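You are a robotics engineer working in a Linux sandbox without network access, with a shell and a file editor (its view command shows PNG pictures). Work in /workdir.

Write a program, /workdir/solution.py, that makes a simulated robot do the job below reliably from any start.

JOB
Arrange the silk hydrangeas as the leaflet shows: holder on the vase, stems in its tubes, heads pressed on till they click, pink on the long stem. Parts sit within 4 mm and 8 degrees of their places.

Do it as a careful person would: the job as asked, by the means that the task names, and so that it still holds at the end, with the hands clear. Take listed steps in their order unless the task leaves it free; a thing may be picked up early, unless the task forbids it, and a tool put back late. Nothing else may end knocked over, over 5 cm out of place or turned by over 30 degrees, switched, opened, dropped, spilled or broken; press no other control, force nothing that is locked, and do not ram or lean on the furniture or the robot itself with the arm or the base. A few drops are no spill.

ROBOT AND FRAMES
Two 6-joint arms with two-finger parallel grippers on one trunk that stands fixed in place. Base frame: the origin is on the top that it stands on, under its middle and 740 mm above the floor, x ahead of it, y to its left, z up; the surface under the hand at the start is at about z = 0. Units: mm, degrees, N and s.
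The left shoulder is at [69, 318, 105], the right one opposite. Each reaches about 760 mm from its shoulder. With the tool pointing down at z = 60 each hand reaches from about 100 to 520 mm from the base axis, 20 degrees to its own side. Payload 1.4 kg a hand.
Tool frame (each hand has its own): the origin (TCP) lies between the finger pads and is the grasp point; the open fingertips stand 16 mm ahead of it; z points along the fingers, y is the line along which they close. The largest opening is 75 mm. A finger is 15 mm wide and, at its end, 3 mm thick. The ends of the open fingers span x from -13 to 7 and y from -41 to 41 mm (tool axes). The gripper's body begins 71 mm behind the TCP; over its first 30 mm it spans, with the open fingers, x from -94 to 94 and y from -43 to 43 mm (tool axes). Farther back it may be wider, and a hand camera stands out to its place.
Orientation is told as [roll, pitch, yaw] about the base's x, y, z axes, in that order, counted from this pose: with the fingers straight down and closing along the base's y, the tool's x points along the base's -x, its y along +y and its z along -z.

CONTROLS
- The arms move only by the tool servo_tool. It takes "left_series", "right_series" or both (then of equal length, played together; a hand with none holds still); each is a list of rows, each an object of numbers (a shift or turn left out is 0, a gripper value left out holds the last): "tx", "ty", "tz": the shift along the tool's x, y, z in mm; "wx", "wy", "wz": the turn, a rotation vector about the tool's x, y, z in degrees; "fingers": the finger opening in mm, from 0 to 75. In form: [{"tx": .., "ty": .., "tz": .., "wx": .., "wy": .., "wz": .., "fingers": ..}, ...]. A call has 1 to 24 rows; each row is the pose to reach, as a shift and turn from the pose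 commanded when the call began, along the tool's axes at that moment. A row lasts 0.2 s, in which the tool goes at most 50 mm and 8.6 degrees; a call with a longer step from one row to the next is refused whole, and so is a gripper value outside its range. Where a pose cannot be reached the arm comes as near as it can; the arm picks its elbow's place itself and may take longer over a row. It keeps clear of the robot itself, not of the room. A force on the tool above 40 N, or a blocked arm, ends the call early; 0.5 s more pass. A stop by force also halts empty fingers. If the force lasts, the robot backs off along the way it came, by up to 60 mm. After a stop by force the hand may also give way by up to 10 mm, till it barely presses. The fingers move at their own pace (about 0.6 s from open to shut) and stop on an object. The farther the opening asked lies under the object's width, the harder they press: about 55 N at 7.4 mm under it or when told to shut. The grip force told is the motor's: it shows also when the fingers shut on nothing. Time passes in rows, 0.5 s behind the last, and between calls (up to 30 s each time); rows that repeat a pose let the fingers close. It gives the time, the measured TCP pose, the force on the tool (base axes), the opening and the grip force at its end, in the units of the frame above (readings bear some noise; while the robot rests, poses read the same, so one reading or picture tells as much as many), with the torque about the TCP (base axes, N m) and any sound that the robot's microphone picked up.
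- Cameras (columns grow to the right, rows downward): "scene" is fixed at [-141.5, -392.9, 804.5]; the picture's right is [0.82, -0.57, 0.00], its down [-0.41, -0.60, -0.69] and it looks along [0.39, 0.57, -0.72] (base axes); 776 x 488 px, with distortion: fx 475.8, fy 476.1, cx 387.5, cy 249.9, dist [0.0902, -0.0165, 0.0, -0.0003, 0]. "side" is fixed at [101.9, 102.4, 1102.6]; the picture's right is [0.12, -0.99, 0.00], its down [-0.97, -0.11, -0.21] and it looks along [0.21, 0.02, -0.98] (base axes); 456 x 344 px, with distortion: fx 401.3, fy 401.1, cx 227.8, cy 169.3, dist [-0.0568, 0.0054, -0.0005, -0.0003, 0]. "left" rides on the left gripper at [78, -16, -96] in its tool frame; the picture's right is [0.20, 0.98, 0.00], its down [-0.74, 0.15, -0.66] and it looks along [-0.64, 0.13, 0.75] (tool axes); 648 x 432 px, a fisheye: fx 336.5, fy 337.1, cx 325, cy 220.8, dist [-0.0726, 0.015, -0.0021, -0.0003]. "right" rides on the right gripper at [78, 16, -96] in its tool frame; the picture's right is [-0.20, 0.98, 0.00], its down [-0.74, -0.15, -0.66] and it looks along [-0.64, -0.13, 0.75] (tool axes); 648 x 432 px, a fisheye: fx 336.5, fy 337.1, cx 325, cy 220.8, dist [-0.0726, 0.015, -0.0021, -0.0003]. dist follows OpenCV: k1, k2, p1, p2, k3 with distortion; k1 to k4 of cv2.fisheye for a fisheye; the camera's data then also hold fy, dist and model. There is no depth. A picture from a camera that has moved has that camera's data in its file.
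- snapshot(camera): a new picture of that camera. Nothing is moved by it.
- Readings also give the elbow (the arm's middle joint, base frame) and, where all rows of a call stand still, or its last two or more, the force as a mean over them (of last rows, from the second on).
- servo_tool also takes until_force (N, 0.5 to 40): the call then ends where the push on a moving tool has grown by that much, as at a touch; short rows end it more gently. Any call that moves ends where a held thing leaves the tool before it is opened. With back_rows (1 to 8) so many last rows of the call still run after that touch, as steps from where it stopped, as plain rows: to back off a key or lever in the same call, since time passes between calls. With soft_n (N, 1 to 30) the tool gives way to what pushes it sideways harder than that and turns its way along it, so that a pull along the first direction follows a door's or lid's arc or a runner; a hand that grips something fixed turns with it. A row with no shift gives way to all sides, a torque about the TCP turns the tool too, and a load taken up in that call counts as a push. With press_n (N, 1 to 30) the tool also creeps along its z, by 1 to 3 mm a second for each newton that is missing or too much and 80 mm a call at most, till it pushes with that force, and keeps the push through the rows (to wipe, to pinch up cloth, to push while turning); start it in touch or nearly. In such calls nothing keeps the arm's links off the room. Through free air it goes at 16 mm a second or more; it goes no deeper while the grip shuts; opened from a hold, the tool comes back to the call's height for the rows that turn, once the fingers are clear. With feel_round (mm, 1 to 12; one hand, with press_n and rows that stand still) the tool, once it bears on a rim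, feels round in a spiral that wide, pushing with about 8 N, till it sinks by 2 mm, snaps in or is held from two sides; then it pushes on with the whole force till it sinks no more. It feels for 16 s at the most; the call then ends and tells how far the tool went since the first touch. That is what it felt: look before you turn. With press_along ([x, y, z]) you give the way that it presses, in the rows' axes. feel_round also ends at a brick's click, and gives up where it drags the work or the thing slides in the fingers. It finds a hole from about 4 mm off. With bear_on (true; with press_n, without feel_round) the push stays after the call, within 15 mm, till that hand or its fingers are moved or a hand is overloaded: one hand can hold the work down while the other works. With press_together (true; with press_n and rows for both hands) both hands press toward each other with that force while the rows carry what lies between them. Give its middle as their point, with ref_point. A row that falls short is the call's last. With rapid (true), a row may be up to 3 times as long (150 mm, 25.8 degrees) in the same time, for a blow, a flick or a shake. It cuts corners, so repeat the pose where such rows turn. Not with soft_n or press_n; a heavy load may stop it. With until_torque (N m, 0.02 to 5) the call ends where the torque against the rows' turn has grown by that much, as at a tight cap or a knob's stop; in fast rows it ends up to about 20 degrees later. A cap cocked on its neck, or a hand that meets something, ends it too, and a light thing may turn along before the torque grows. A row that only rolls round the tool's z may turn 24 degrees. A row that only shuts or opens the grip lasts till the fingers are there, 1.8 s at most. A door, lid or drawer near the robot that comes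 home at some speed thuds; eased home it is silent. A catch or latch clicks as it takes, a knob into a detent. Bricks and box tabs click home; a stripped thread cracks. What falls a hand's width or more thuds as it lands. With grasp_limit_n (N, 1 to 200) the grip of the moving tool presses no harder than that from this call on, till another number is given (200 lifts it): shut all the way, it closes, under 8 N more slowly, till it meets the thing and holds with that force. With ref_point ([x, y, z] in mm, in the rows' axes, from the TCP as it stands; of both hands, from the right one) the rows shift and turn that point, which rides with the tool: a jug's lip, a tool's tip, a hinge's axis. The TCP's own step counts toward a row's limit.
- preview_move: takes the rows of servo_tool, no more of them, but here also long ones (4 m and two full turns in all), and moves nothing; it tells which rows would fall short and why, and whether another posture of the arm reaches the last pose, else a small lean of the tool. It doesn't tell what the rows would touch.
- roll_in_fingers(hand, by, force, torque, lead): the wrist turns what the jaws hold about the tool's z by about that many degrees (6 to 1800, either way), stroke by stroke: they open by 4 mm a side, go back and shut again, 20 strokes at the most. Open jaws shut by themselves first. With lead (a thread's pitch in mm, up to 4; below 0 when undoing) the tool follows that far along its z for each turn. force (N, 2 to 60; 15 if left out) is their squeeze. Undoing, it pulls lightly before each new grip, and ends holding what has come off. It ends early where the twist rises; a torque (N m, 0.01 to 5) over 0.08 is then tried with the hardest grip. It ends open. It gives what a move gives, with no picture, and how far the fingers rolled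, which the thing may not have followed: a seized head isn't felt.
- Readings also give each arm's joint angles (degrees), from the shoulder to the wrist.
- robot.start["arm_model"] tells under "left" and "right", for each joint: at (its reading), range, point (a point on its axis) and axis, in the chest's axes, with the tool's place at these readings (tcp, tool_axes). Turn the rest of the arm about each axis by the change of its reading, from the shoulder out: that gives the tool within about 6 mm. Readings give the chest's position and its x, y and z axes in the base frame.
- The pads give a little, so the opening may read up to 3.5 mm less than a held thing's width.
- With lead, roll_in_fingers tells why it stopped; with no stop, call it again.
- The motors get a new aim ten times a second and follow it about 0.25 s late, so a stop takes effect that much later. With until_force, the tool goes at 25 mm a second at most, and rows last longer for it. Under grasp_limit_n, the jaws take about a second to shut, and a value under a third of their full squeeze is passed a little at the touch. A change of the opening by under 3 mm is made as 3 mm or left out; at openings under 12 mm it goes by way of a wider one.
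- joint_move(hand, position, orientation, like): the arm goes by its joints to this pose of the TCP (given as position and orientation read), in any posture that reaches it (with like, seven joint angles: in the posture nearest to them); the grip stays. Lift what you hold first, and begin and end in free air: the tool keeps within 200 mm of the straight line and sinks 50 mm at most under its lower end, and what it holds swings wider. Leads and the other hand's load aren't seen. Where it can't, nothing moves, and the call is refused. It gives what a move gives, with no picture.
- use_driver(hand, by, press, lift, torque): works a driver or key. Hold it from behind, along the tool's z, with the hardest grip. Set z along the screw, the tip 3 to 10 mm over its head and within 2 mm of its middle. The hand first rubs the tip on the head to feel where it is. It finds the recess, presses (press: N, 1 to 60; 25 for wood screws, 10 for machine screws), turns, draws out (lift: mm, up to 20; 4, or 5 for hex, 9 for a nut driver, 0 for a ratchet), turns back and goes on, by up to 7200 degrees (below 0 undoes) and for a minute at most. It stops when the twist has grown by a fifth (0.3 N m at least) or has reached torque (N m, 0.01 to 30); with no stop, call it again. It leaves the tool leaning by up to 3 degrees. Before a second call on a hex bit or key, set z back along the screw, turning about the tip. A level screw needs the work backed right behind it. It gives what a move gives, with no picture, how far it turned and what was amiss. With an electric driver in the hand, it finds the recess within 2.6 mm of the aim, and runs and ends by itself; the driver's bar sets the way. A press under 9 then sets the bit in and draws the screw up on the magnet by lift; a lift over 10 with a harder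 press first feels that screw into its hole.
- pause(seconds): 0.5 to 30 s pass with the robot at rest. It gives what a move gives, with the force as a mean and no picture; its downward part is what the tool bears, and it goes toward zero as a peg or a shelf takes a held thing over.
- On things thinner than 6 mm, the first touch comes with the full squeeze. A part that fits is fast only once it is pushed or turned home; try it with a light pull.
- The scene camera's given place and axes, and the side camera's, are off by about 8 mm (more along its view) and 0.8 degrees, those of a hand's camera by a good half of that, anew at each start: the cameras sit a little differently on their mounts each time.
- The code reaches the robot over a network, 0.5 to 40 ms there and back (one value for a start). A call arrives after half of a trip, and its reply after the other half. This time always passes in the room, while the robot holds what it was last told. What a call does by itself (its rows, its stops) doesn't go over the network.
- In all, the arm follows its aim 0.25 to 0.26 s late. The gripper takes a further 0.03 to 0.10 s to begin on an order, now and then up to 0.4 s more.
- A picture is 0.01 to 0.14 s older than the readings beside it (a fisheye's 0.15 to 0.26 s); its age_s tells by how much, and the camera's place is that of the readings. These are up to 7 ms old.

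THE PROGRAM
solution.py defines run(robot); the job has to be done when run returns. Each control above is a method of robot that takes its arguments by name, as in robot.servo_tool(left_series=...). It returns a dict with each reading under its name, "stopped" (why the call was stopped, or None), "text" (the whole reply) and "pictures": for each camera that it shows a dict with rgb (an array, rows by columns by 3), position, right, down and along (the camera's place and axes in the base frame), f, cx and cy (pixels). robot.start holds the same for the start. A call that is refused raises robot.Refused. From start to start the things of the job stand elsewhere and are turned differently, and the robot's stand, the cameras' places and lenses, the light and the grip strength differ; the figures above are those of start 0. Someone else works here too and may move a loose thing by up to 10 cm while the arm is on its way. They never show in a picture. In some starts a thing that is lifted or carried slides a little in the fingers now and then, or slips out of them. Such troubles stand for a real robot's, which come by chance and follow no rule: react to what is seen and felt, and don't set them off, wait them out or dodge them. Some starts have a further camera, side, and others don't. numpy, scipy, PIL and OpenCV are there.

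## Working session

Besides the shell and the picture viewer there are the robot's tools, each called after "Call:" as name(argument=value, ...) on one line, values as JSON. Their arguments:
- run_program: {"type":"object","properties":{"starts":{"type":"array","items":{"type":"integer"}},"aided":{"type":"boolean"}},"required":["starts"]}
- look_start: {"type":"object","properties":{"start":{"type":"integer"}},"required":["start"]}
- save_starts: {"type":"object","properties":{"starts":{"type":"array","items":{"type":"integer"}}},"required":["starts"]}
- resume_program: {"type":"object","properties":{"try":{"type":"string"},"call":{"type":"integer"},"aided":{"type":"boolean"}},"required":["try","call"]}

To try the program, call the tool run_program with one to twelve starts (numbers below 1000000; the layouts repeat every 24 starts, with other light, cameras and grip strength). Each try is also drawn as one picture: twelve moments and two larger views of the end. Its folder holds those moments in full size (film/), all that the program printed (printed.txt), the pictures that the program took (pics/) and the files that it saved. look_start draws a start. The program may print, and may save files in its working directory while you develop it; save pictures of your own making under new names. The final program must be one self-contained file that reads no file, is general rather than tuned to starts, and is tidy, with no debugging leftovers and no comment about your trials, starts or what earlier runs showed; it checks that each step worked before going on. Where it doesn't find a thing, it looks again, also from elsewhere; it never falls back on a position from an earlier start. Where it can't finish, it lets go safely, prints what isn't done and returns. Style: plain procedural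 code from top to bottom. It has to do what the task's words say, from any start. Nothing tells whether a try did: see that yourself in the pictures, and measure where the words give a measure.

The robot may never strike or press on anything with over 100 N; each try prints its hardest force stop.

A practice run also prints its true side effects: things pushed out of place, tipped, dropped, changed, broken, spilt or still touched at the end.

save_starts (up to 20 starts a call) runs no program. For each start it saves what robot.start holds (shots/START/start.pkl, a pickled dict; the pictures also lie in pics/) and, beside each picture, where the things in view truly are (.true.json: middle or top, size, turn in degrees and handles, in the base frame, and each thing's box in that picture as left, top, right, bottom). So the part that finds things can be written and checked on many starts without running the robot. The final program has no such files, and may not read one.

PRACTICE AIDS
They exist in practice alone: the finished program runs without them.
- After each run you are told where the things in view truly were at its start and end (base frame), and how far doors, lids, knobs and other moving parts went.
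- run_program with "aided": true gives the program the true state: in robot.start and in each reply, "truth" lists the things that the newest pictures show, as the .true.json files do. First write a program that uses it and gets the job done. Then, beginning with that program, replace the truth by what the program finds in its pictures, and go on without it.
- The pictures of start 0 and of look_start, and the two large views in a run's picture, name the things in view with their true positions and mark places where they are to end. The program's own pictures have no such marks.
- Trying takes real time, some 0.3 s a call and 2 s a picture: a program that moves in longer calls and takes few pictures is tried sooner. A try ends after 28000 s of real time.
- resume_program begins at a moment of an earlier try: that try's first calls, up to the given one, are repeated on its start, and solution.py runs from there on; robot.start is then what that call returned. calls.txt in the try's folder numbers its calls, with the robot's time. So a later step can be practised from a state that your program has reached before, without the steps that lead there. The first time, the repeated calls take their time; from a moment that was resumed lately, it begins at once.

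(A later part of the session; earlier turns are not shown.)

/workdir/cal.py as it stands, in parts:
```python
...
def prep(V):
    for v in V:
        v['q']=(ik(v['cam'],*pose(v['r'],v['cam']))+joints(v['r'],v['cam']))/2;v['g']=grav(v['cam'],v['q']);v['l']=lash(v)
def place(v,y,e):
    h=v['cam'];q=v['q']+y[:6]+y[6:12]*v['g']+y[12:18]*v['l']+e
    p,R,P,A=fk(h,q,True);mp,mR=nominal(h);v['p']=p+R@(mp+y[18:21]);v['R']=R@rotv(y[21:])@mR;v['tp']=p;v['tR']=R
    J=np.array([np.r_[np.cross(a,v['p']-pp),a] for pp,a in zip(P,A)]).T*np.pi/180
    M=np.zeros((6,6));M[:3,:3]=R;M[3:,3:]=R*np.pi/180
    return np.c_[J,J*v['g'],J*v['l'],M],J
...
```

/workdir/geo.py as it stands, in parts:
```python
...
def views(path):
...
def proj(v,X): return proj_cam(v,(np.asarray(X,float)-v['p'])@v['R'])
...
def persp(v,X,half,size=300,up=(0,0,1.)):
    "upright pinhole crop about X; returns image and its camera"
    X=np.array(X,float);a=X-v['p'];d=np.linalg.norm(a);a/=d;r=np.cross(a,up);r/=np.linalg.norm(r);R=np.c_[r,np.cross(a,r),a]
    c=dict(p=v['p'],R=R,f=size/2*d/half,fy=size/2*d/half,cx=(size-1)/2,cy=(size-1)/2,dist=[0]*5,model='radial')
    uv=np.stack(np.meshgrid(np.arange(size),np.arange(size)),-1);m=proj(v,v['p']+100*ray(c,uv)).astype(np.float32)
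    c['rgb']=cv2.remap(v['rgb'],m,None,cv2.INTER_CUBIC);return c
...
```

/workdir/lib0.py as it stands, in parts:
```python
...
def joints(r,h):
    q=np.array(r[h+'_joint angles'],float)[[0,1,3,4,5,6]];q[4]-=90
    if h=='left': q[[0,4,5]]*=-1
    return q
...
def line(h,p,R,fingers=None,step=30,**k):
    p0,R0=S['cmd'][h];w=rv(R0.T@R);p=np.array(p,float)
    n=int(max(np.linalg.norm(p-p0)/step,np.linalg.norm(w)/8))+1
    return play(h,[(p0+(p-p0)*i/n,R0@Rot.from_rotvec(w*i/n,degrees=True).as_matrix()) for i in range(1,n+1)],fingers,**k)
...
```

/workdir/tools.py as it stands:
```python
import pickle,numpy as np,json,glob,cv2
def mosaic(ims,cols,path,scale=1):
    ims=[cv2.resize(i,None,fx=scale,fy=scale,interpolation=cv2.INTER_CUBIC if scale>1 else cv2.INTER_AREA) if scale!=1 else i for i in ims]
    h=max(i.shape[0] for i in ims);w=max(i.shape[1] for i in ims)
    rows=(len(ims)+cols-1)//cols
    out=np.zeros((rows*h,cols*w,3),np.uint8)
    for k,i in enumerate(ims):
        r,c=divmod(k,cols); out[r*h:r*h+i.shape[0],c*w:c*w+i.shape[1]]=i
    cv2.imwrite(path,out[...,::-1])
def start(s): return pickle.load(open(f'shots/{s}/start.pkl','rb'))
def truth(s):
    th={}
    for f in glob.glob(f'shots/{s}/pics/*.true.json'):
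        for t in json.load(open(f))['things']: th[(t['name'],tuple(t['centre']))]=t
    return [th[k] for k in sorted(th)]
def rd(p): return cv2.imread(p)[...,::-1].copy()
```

View /workdir/tmp/a.png

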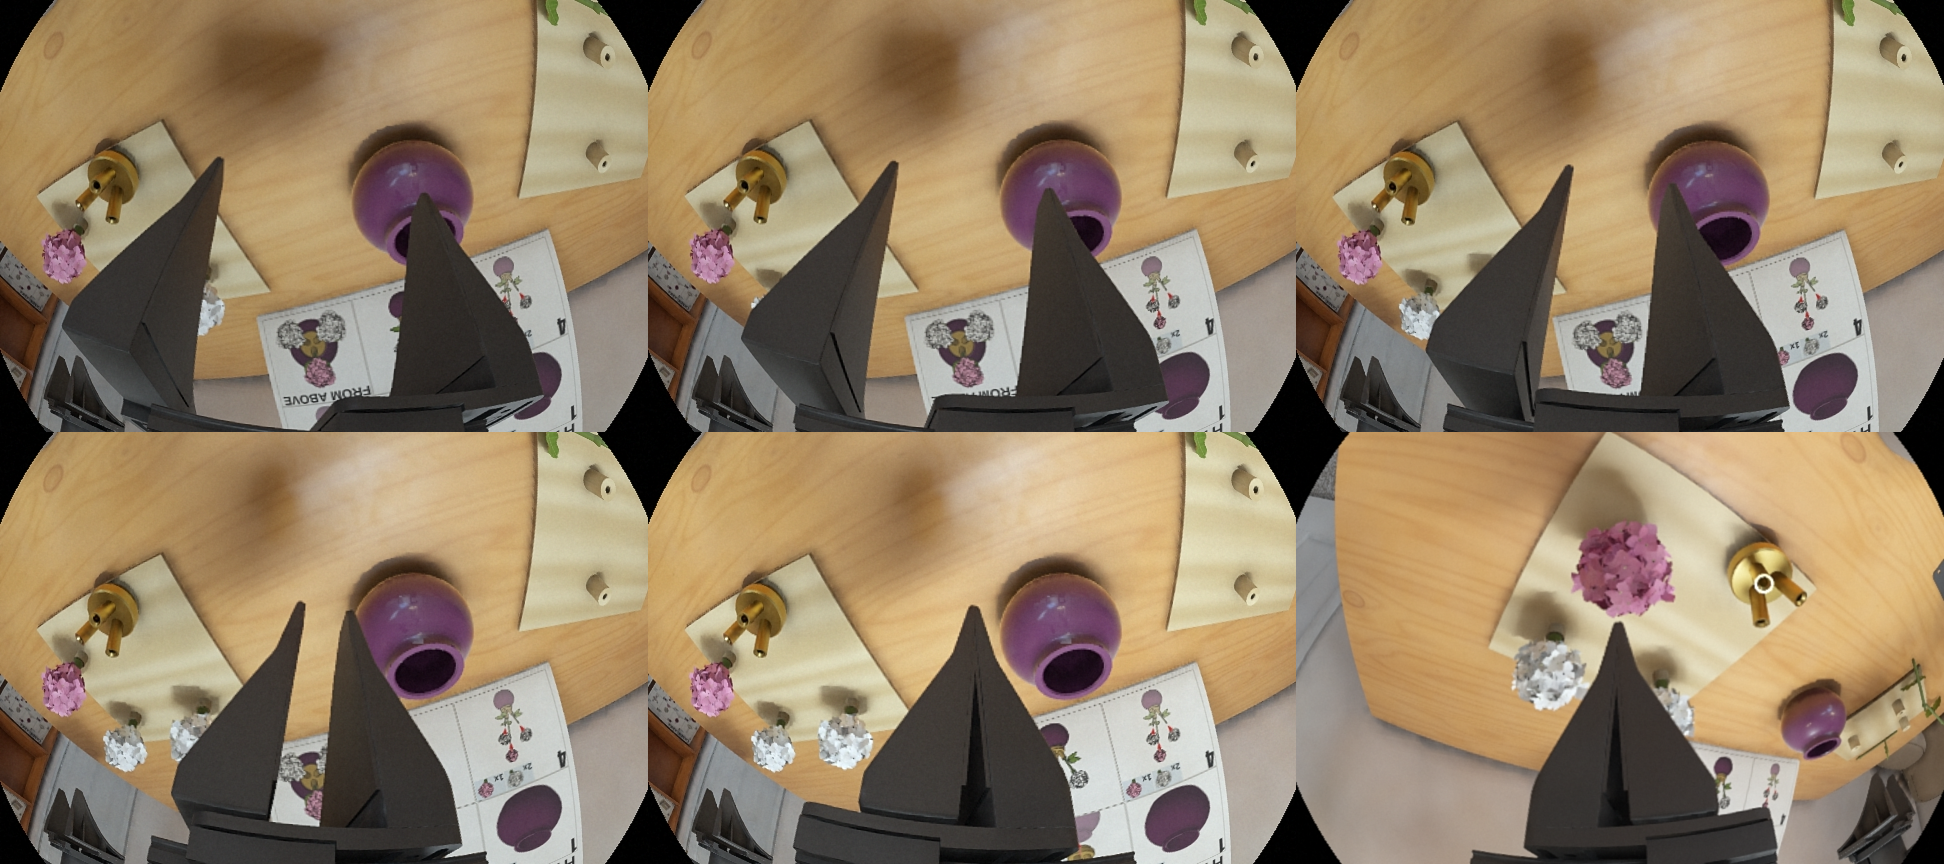

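View /workdir/tmp/b.png

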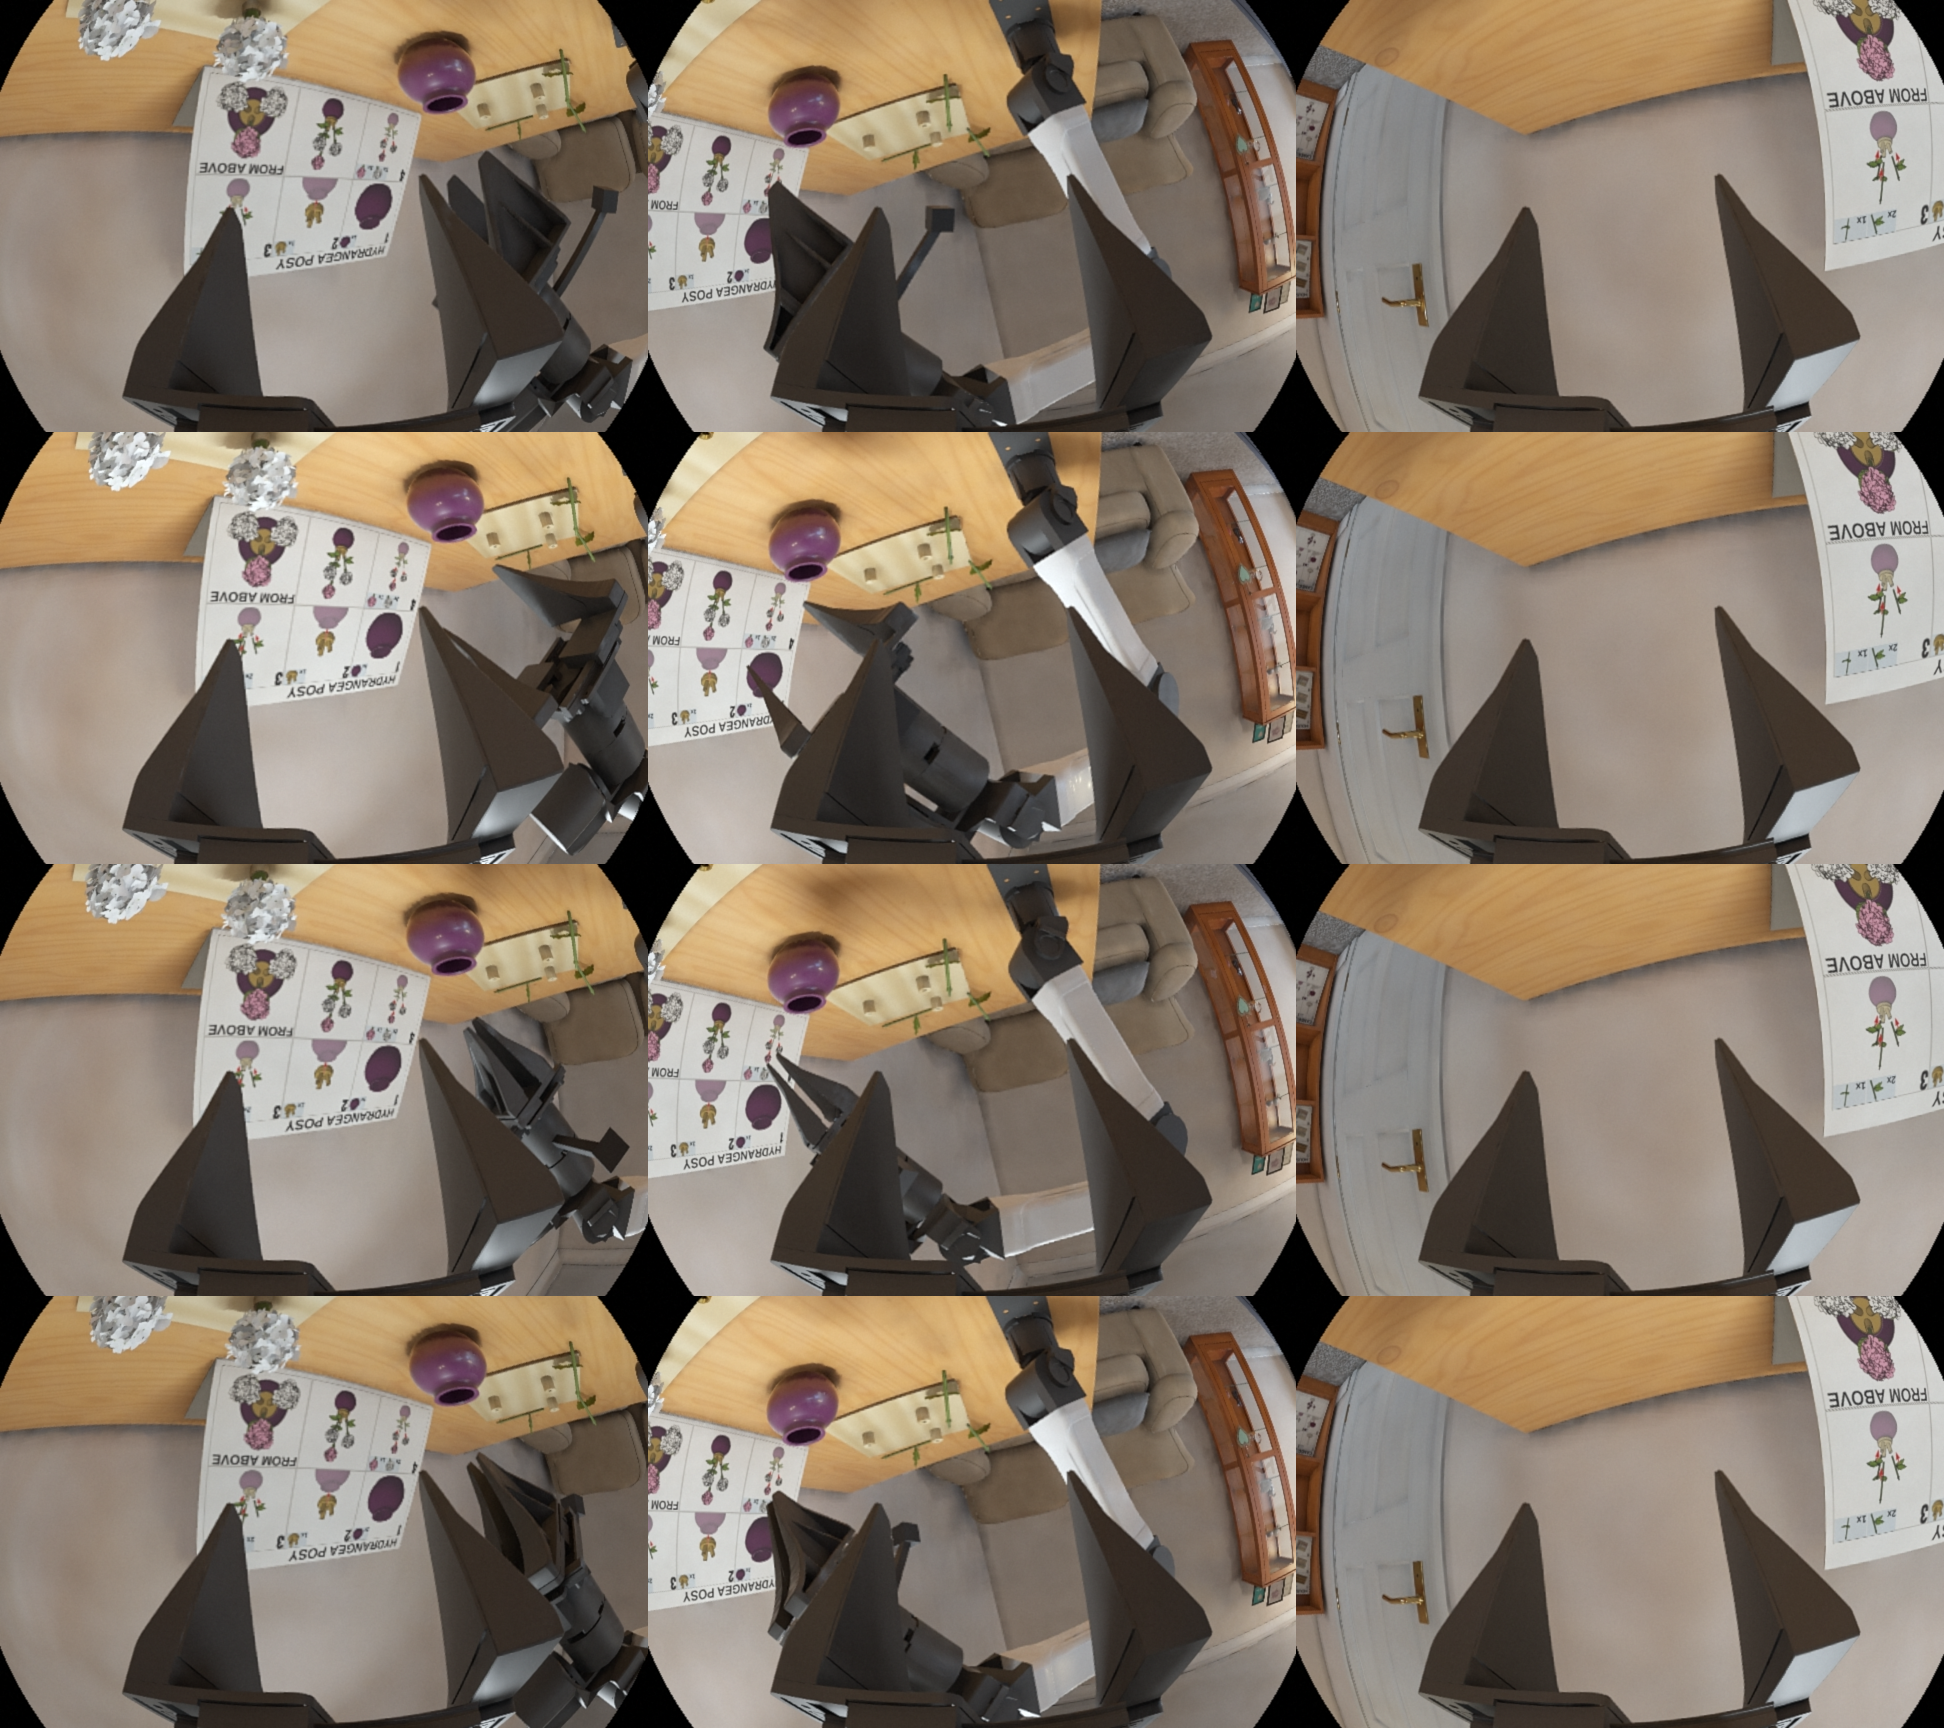

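View /workdir/tmp/c.png

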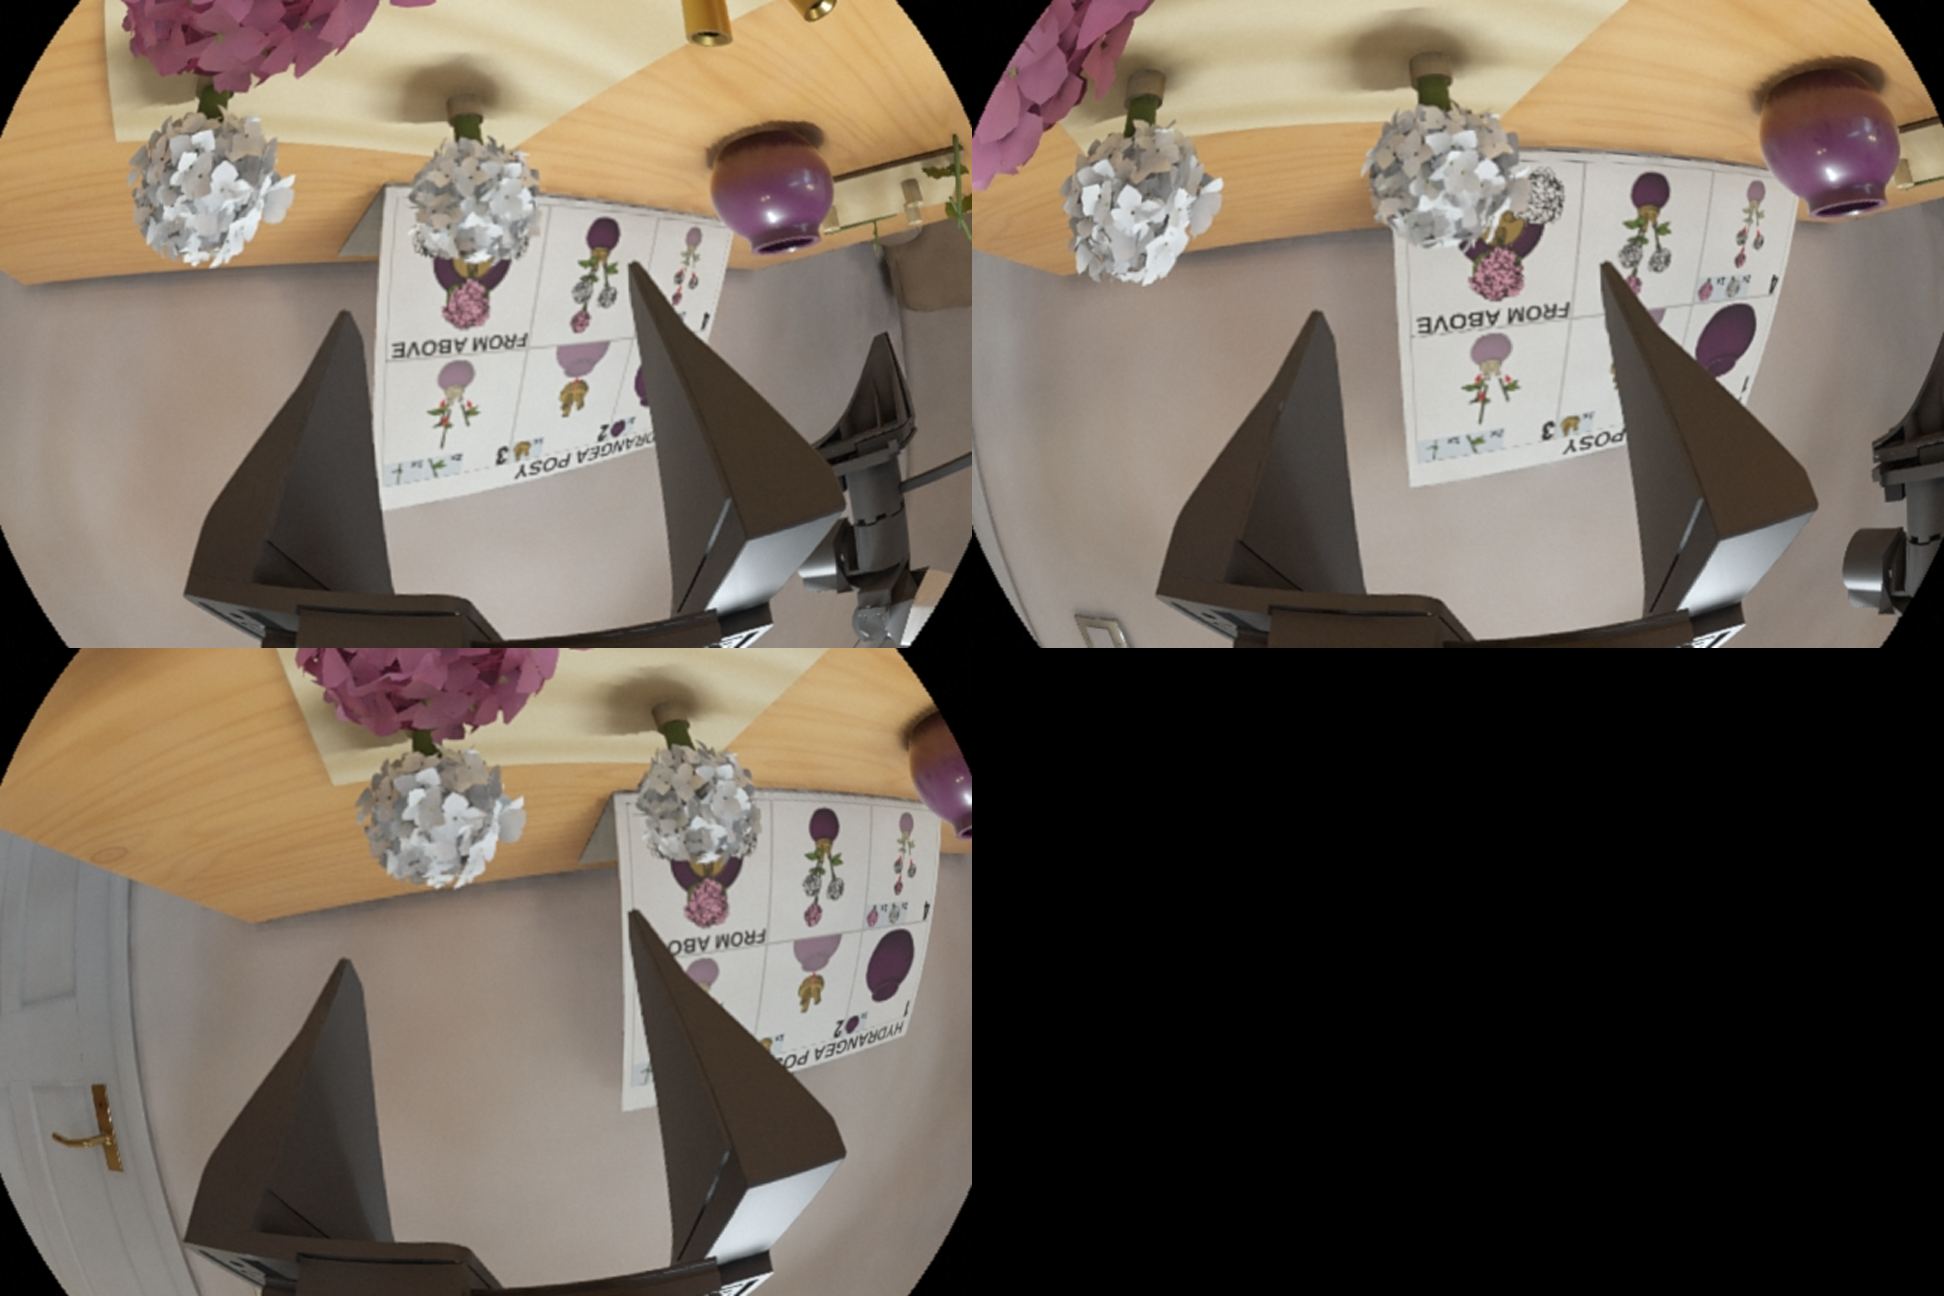

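```bash
cd /workdir && cat > g_grip.py <<'EOF'
from edge import *
import cal
V0,x,X=pickle.load(open('runs/005_start9/cal.pkl','rb'))
V=views('runs/006_start9/log.pkl')
def tool(v,h):
    w=dict(v,cam=h,q=joints(v['r'],h));cal.prep([w]);o=24*(h=='right');cal.place(w,x[o:o+24],np.zeros(6));return w
ims=[]
for k in (14,15,18,19,22,23,26,27):
    v=V[k];w=tool(v,'right');l=tool(v,'left');p,R=l['tp'],l['tR']
    c=persp(w,p+R@[10,0,-90],150,480)
    im=np.clip((c['rgb']/255.)**0.55*255,0,255).astype(np.uint8).copy()
    def ln(a,b,col):
        u=proj(c,p+np.array([a,b])@R.T);cv2.line(im,tuple(u[0].astype(int)),tuple(u[1].astype(int)),col,1,cv2.LINE_AA)
    ln([0,0,16],[0,0,-166],(255,0,0));ln([-44,0,16],[-44,0,-166],(255,255,0))
    for z in (16,0,-50,-100,-150):
        ln([-90,0,z],[90,0,z],(0,255,0));ln([-44,-80,z],[-44,80,z],(0,128,255))
    ln([0,0,-96],[78,-16,-96],(255,0,255))
    ims.append(im)
mosaic(ims,4,'tmp/a.png')
ims=[]
for k in (30,31,32):
    w=tool(V[k],'right')
    for T in ((395,-43,35),(380,-167,35)):
        ims.append(persp(w,np.array(T)+[-3,3,10],50,400)['rgb'])
mosaic(ims,3,'tmp/b.png')
EOF
python g_grip.py
```

```text
(no output)
```

View /workdir/tmp/a.png

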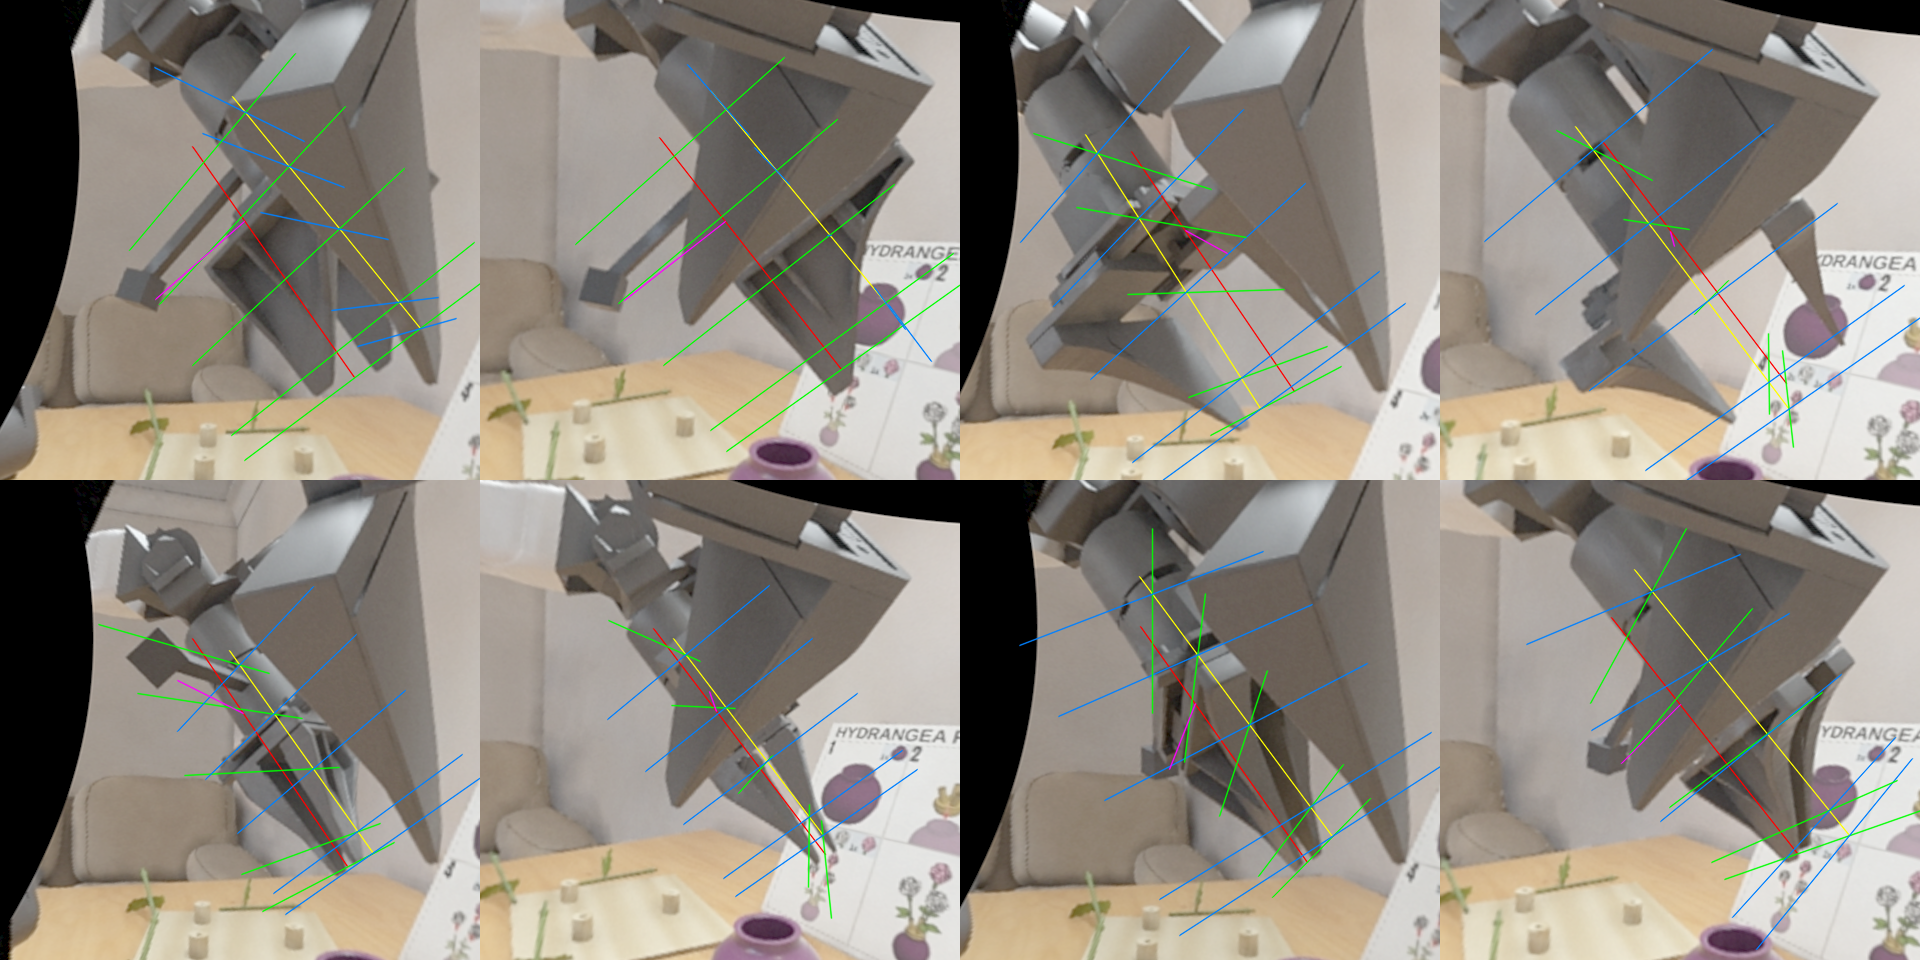

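View /workdir/tmp/b.png

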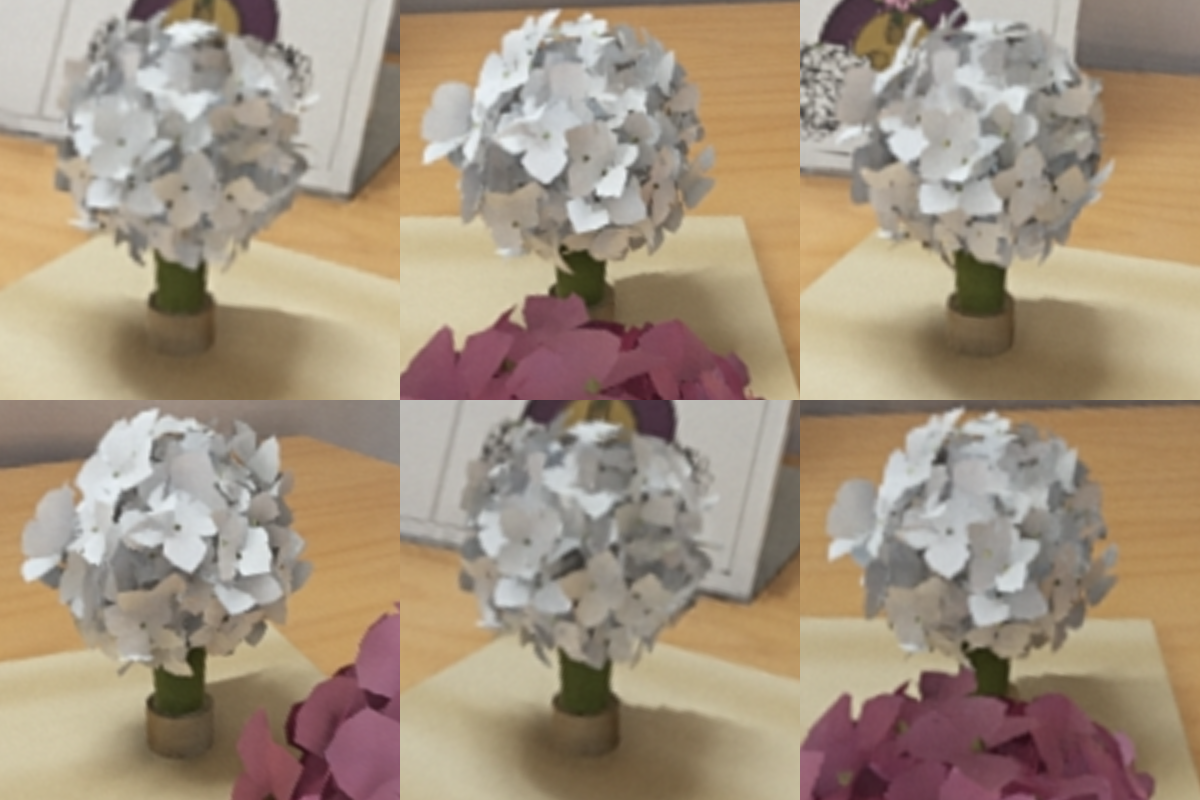

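```bash
cd /workdir && python -c "
from tools import *
mosaic([start(s)['pictures']['scene']['rgb'] for s in range(12)],3,'tmp/a.png',0.8)
for s in range(24):
    r=start(s);print(s,r['left_position'],r['right_position'],r['pictures']['scene']['position'],r['pictures']['side']['position'])
"
```

```text
0 [186.7, 629.0, 109.0] [397.5, -295.1, 122.1] [-141.5 -392.9  804.5] [ 101.9  102.4 1102.6]
1 [398.5, 294.2, 108.3] [397.3, -295.4, 122.3] [-224.7  551.9  833.8] [ 406.   241.5 1152.5]
2 [395.7, 294.1, 122.3] [399.2, -295.6, 126.2] [629.5 700.7 851.3] [-246.3  914.1  339.9]
3 [397.5, 294.8, 114.9] [397.7, -295.2, 122.3] [-643.3 1066.3 1321.4] [  50.8   67.4 1112.5]
4 [397.7, 293.8, 114.6] [397.8, -295.0, 122.0] [-256.9  688.3 1081.8] [ 258.4 -324.7 1060.1]
5 [397.8, 294.2, 108.8] [398.3, -294.7, 121.9] [-279.4  572.8 1168.3] [  97.3 -104.1 1081.3]
6 [397.6, 294.5, 114.0] [398.4, -294.7, 121.8] [400.4 703.7 755.8] [-306.2 -663.2  982.7]
7 [397.8, 293.9, 113.4] [398.1, -294.7, 121.9] [-306.7  876.9 1164.3] [ 409.6  378.3 1151.2]
8 [397.2, 294.4, 114.4] [397.6, -295.4, 122.1] [-499.3  998.9  911.6] [-157.5  506.7 1406.2]
9 [398.0, 294.9, 115.1] [397.0, -295.0, 121.8] [-379.   787.   698.3] [-336.2 -405.5  740.6]
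10 [399.2, 294.5, 121.5] [397.2, -295.3, 122.2] [-246.8  884.4 1161.4] [-113.1  261.3 1469.1]
11 [397.6, 294.7, 114.3] [397.8, -295.4, 122.0] [129.8 954.9 639. ] [-117.5 -473.3  731.7]
12 [397.4, 294.1, 110.2] [398.3, -294.7, 121.6] [597.7 981.  991.8] [-178.4  280.4 1339. ]
13 [397.6, 294.5, 114.8] [239.6, -493.6, 122.0] [ 645.  -850.4  665.1] [  39.8   35.  1116.1]
14 [397.7, 294.6, 113.5] [397.6, -294.7, 121.6] [ -69.2 -428.2  844.6] [ 449.6  471.3 1377.4]
15 [398.0, 294.5, 114.2] [398.3, -295.3, 122.1] [-187.7 -598.9 1211.2] [ 189.4  326.2 1409.3]
16 [397.2, 294.6, 113.7] [398.3, -294.7, 121.8] [-342.4 1143.5 1257.7] [ 587.6  -60.5 1008.9]
17 [397.8, 294.3, 114.6] [397.6, -295.2, 122.0] [-246.5 -351.9  795.7] [ 556.8   12.2 1060.6]
18 [398.8, 294.7, 119.9] [258.3, -476.3, 122.2] [-369.3 -803.9 1047.9] [ 298.6  109.5 1097.1]
19 [397.6, 294.5, 115.1] [397.6, -295.4, 122.8] [-180.4  704.4 1213.1] [  22.4 -149.4 1108.8]
20 [397.5, 295.2, 114.8] [398.1, -295.0, 121.9] [-147.7  678.6  820.9] [ -48.   341.9 1409.8]
21 [397.2, 294.4, 114.1] [398.3, -296.0, 121.6] [-219.2 -494.3  681.9] [  75.9  136.4 1052.2]
22 [397.2, 294.4, 120.1] [398.1, -294.7, 122.5] [-154.3  859.6 1218. ] [ -10.3  250.5 1099.7]
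23 [396.6, 293.7, 114.4] [397.8, -294.2, 122.1] [ -386.2 -1322.8  1165.1] [ 281.5 -495.7 1414.5]
```

View /workdir/tmp/a.png

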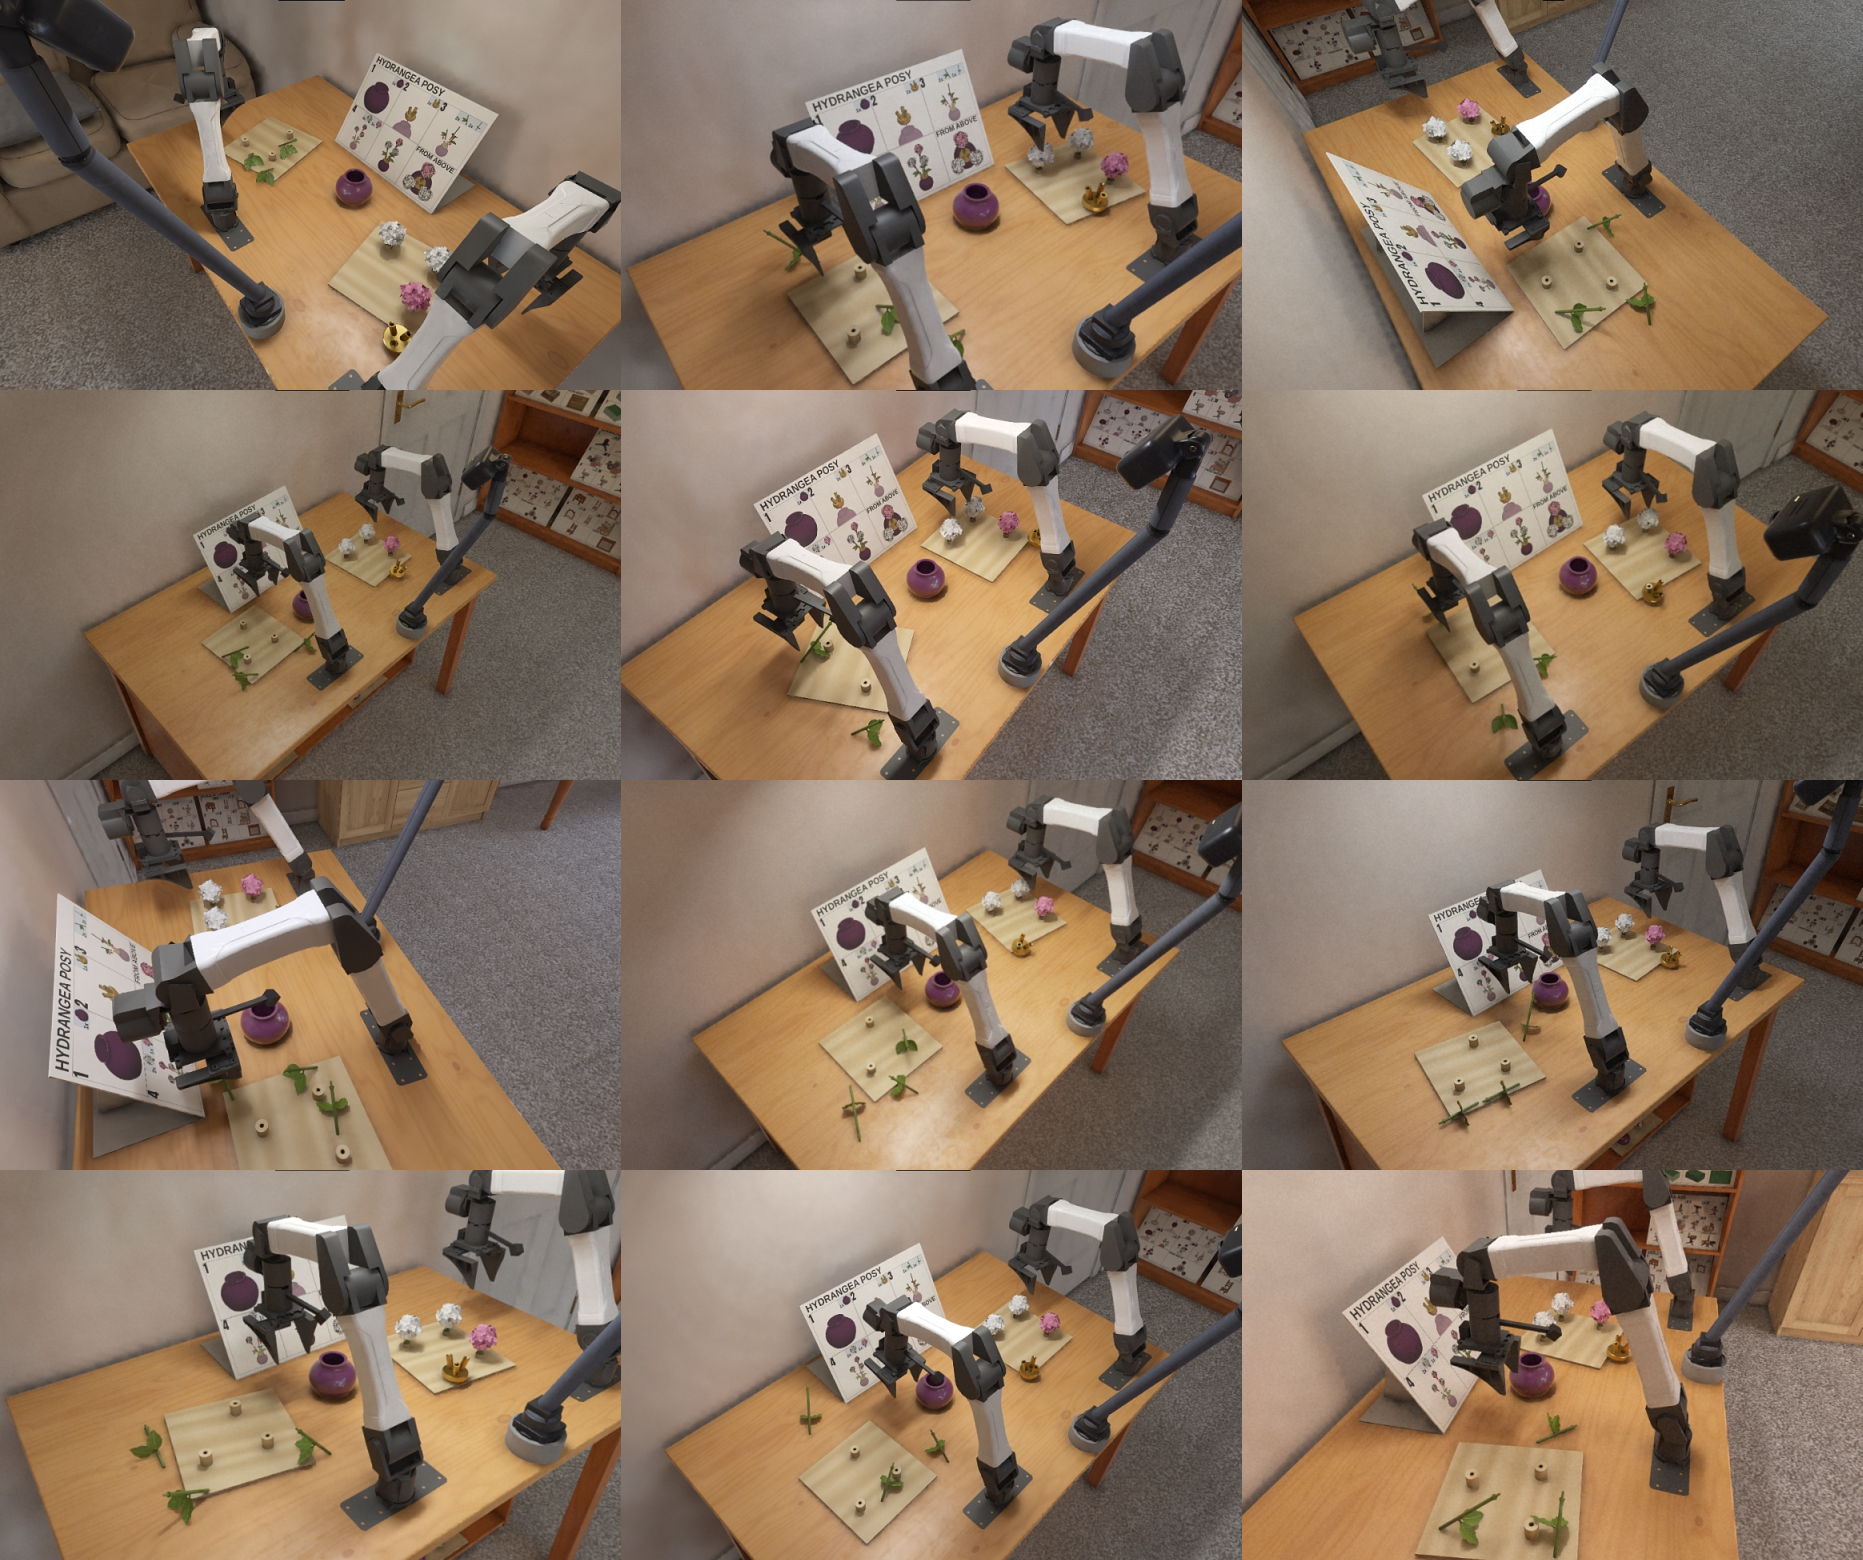

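```bash
cd /workdir && cat > g_fing.py <<'EOF'
from edge import *
V0,x,X=pickle.load(open('runs/005_start9/cal.pkl','rb'))
V=views('runs/006_start9/log.pkl')
ims=[]
for k in (4,7):
    im=np.clip((V[k]['rgb']/255.)**0.5*255,0,255).astype(np.uint8)[130:,40:580]
    im=cv2.resize(im,None,fx=3,fy=3,interpolation=cv2.INTER_CUBIC);ims.append(im)
mosaic(ims,1,'tmp/a.png')
print(x[:48].reshape(8,6))
EOF
python g_fing.py
```

```text
[[ 0.68  0.37 -0.34  2.5  -1.88 -0.75]
 [ 0.    0.06  0.1   0.53  1.2  -0.09]
 [-0.18 -0.05  0.04  0.02 -0.11 -0.07]
 [-7.62  2.17  9.65 -0.13  0.02 -0.05]
 [ 1.69  0.63 -0.44 -0.72  0.6  -0.68]
 [ 0.    0.04  0.03  0.43  0.45  0.14]
 [-0.16 -0.03 -0.   -0.03 -0.09 -0.07]
 [ 0.78  0.77  6.65  0.23  0.14 -0.04]]
```

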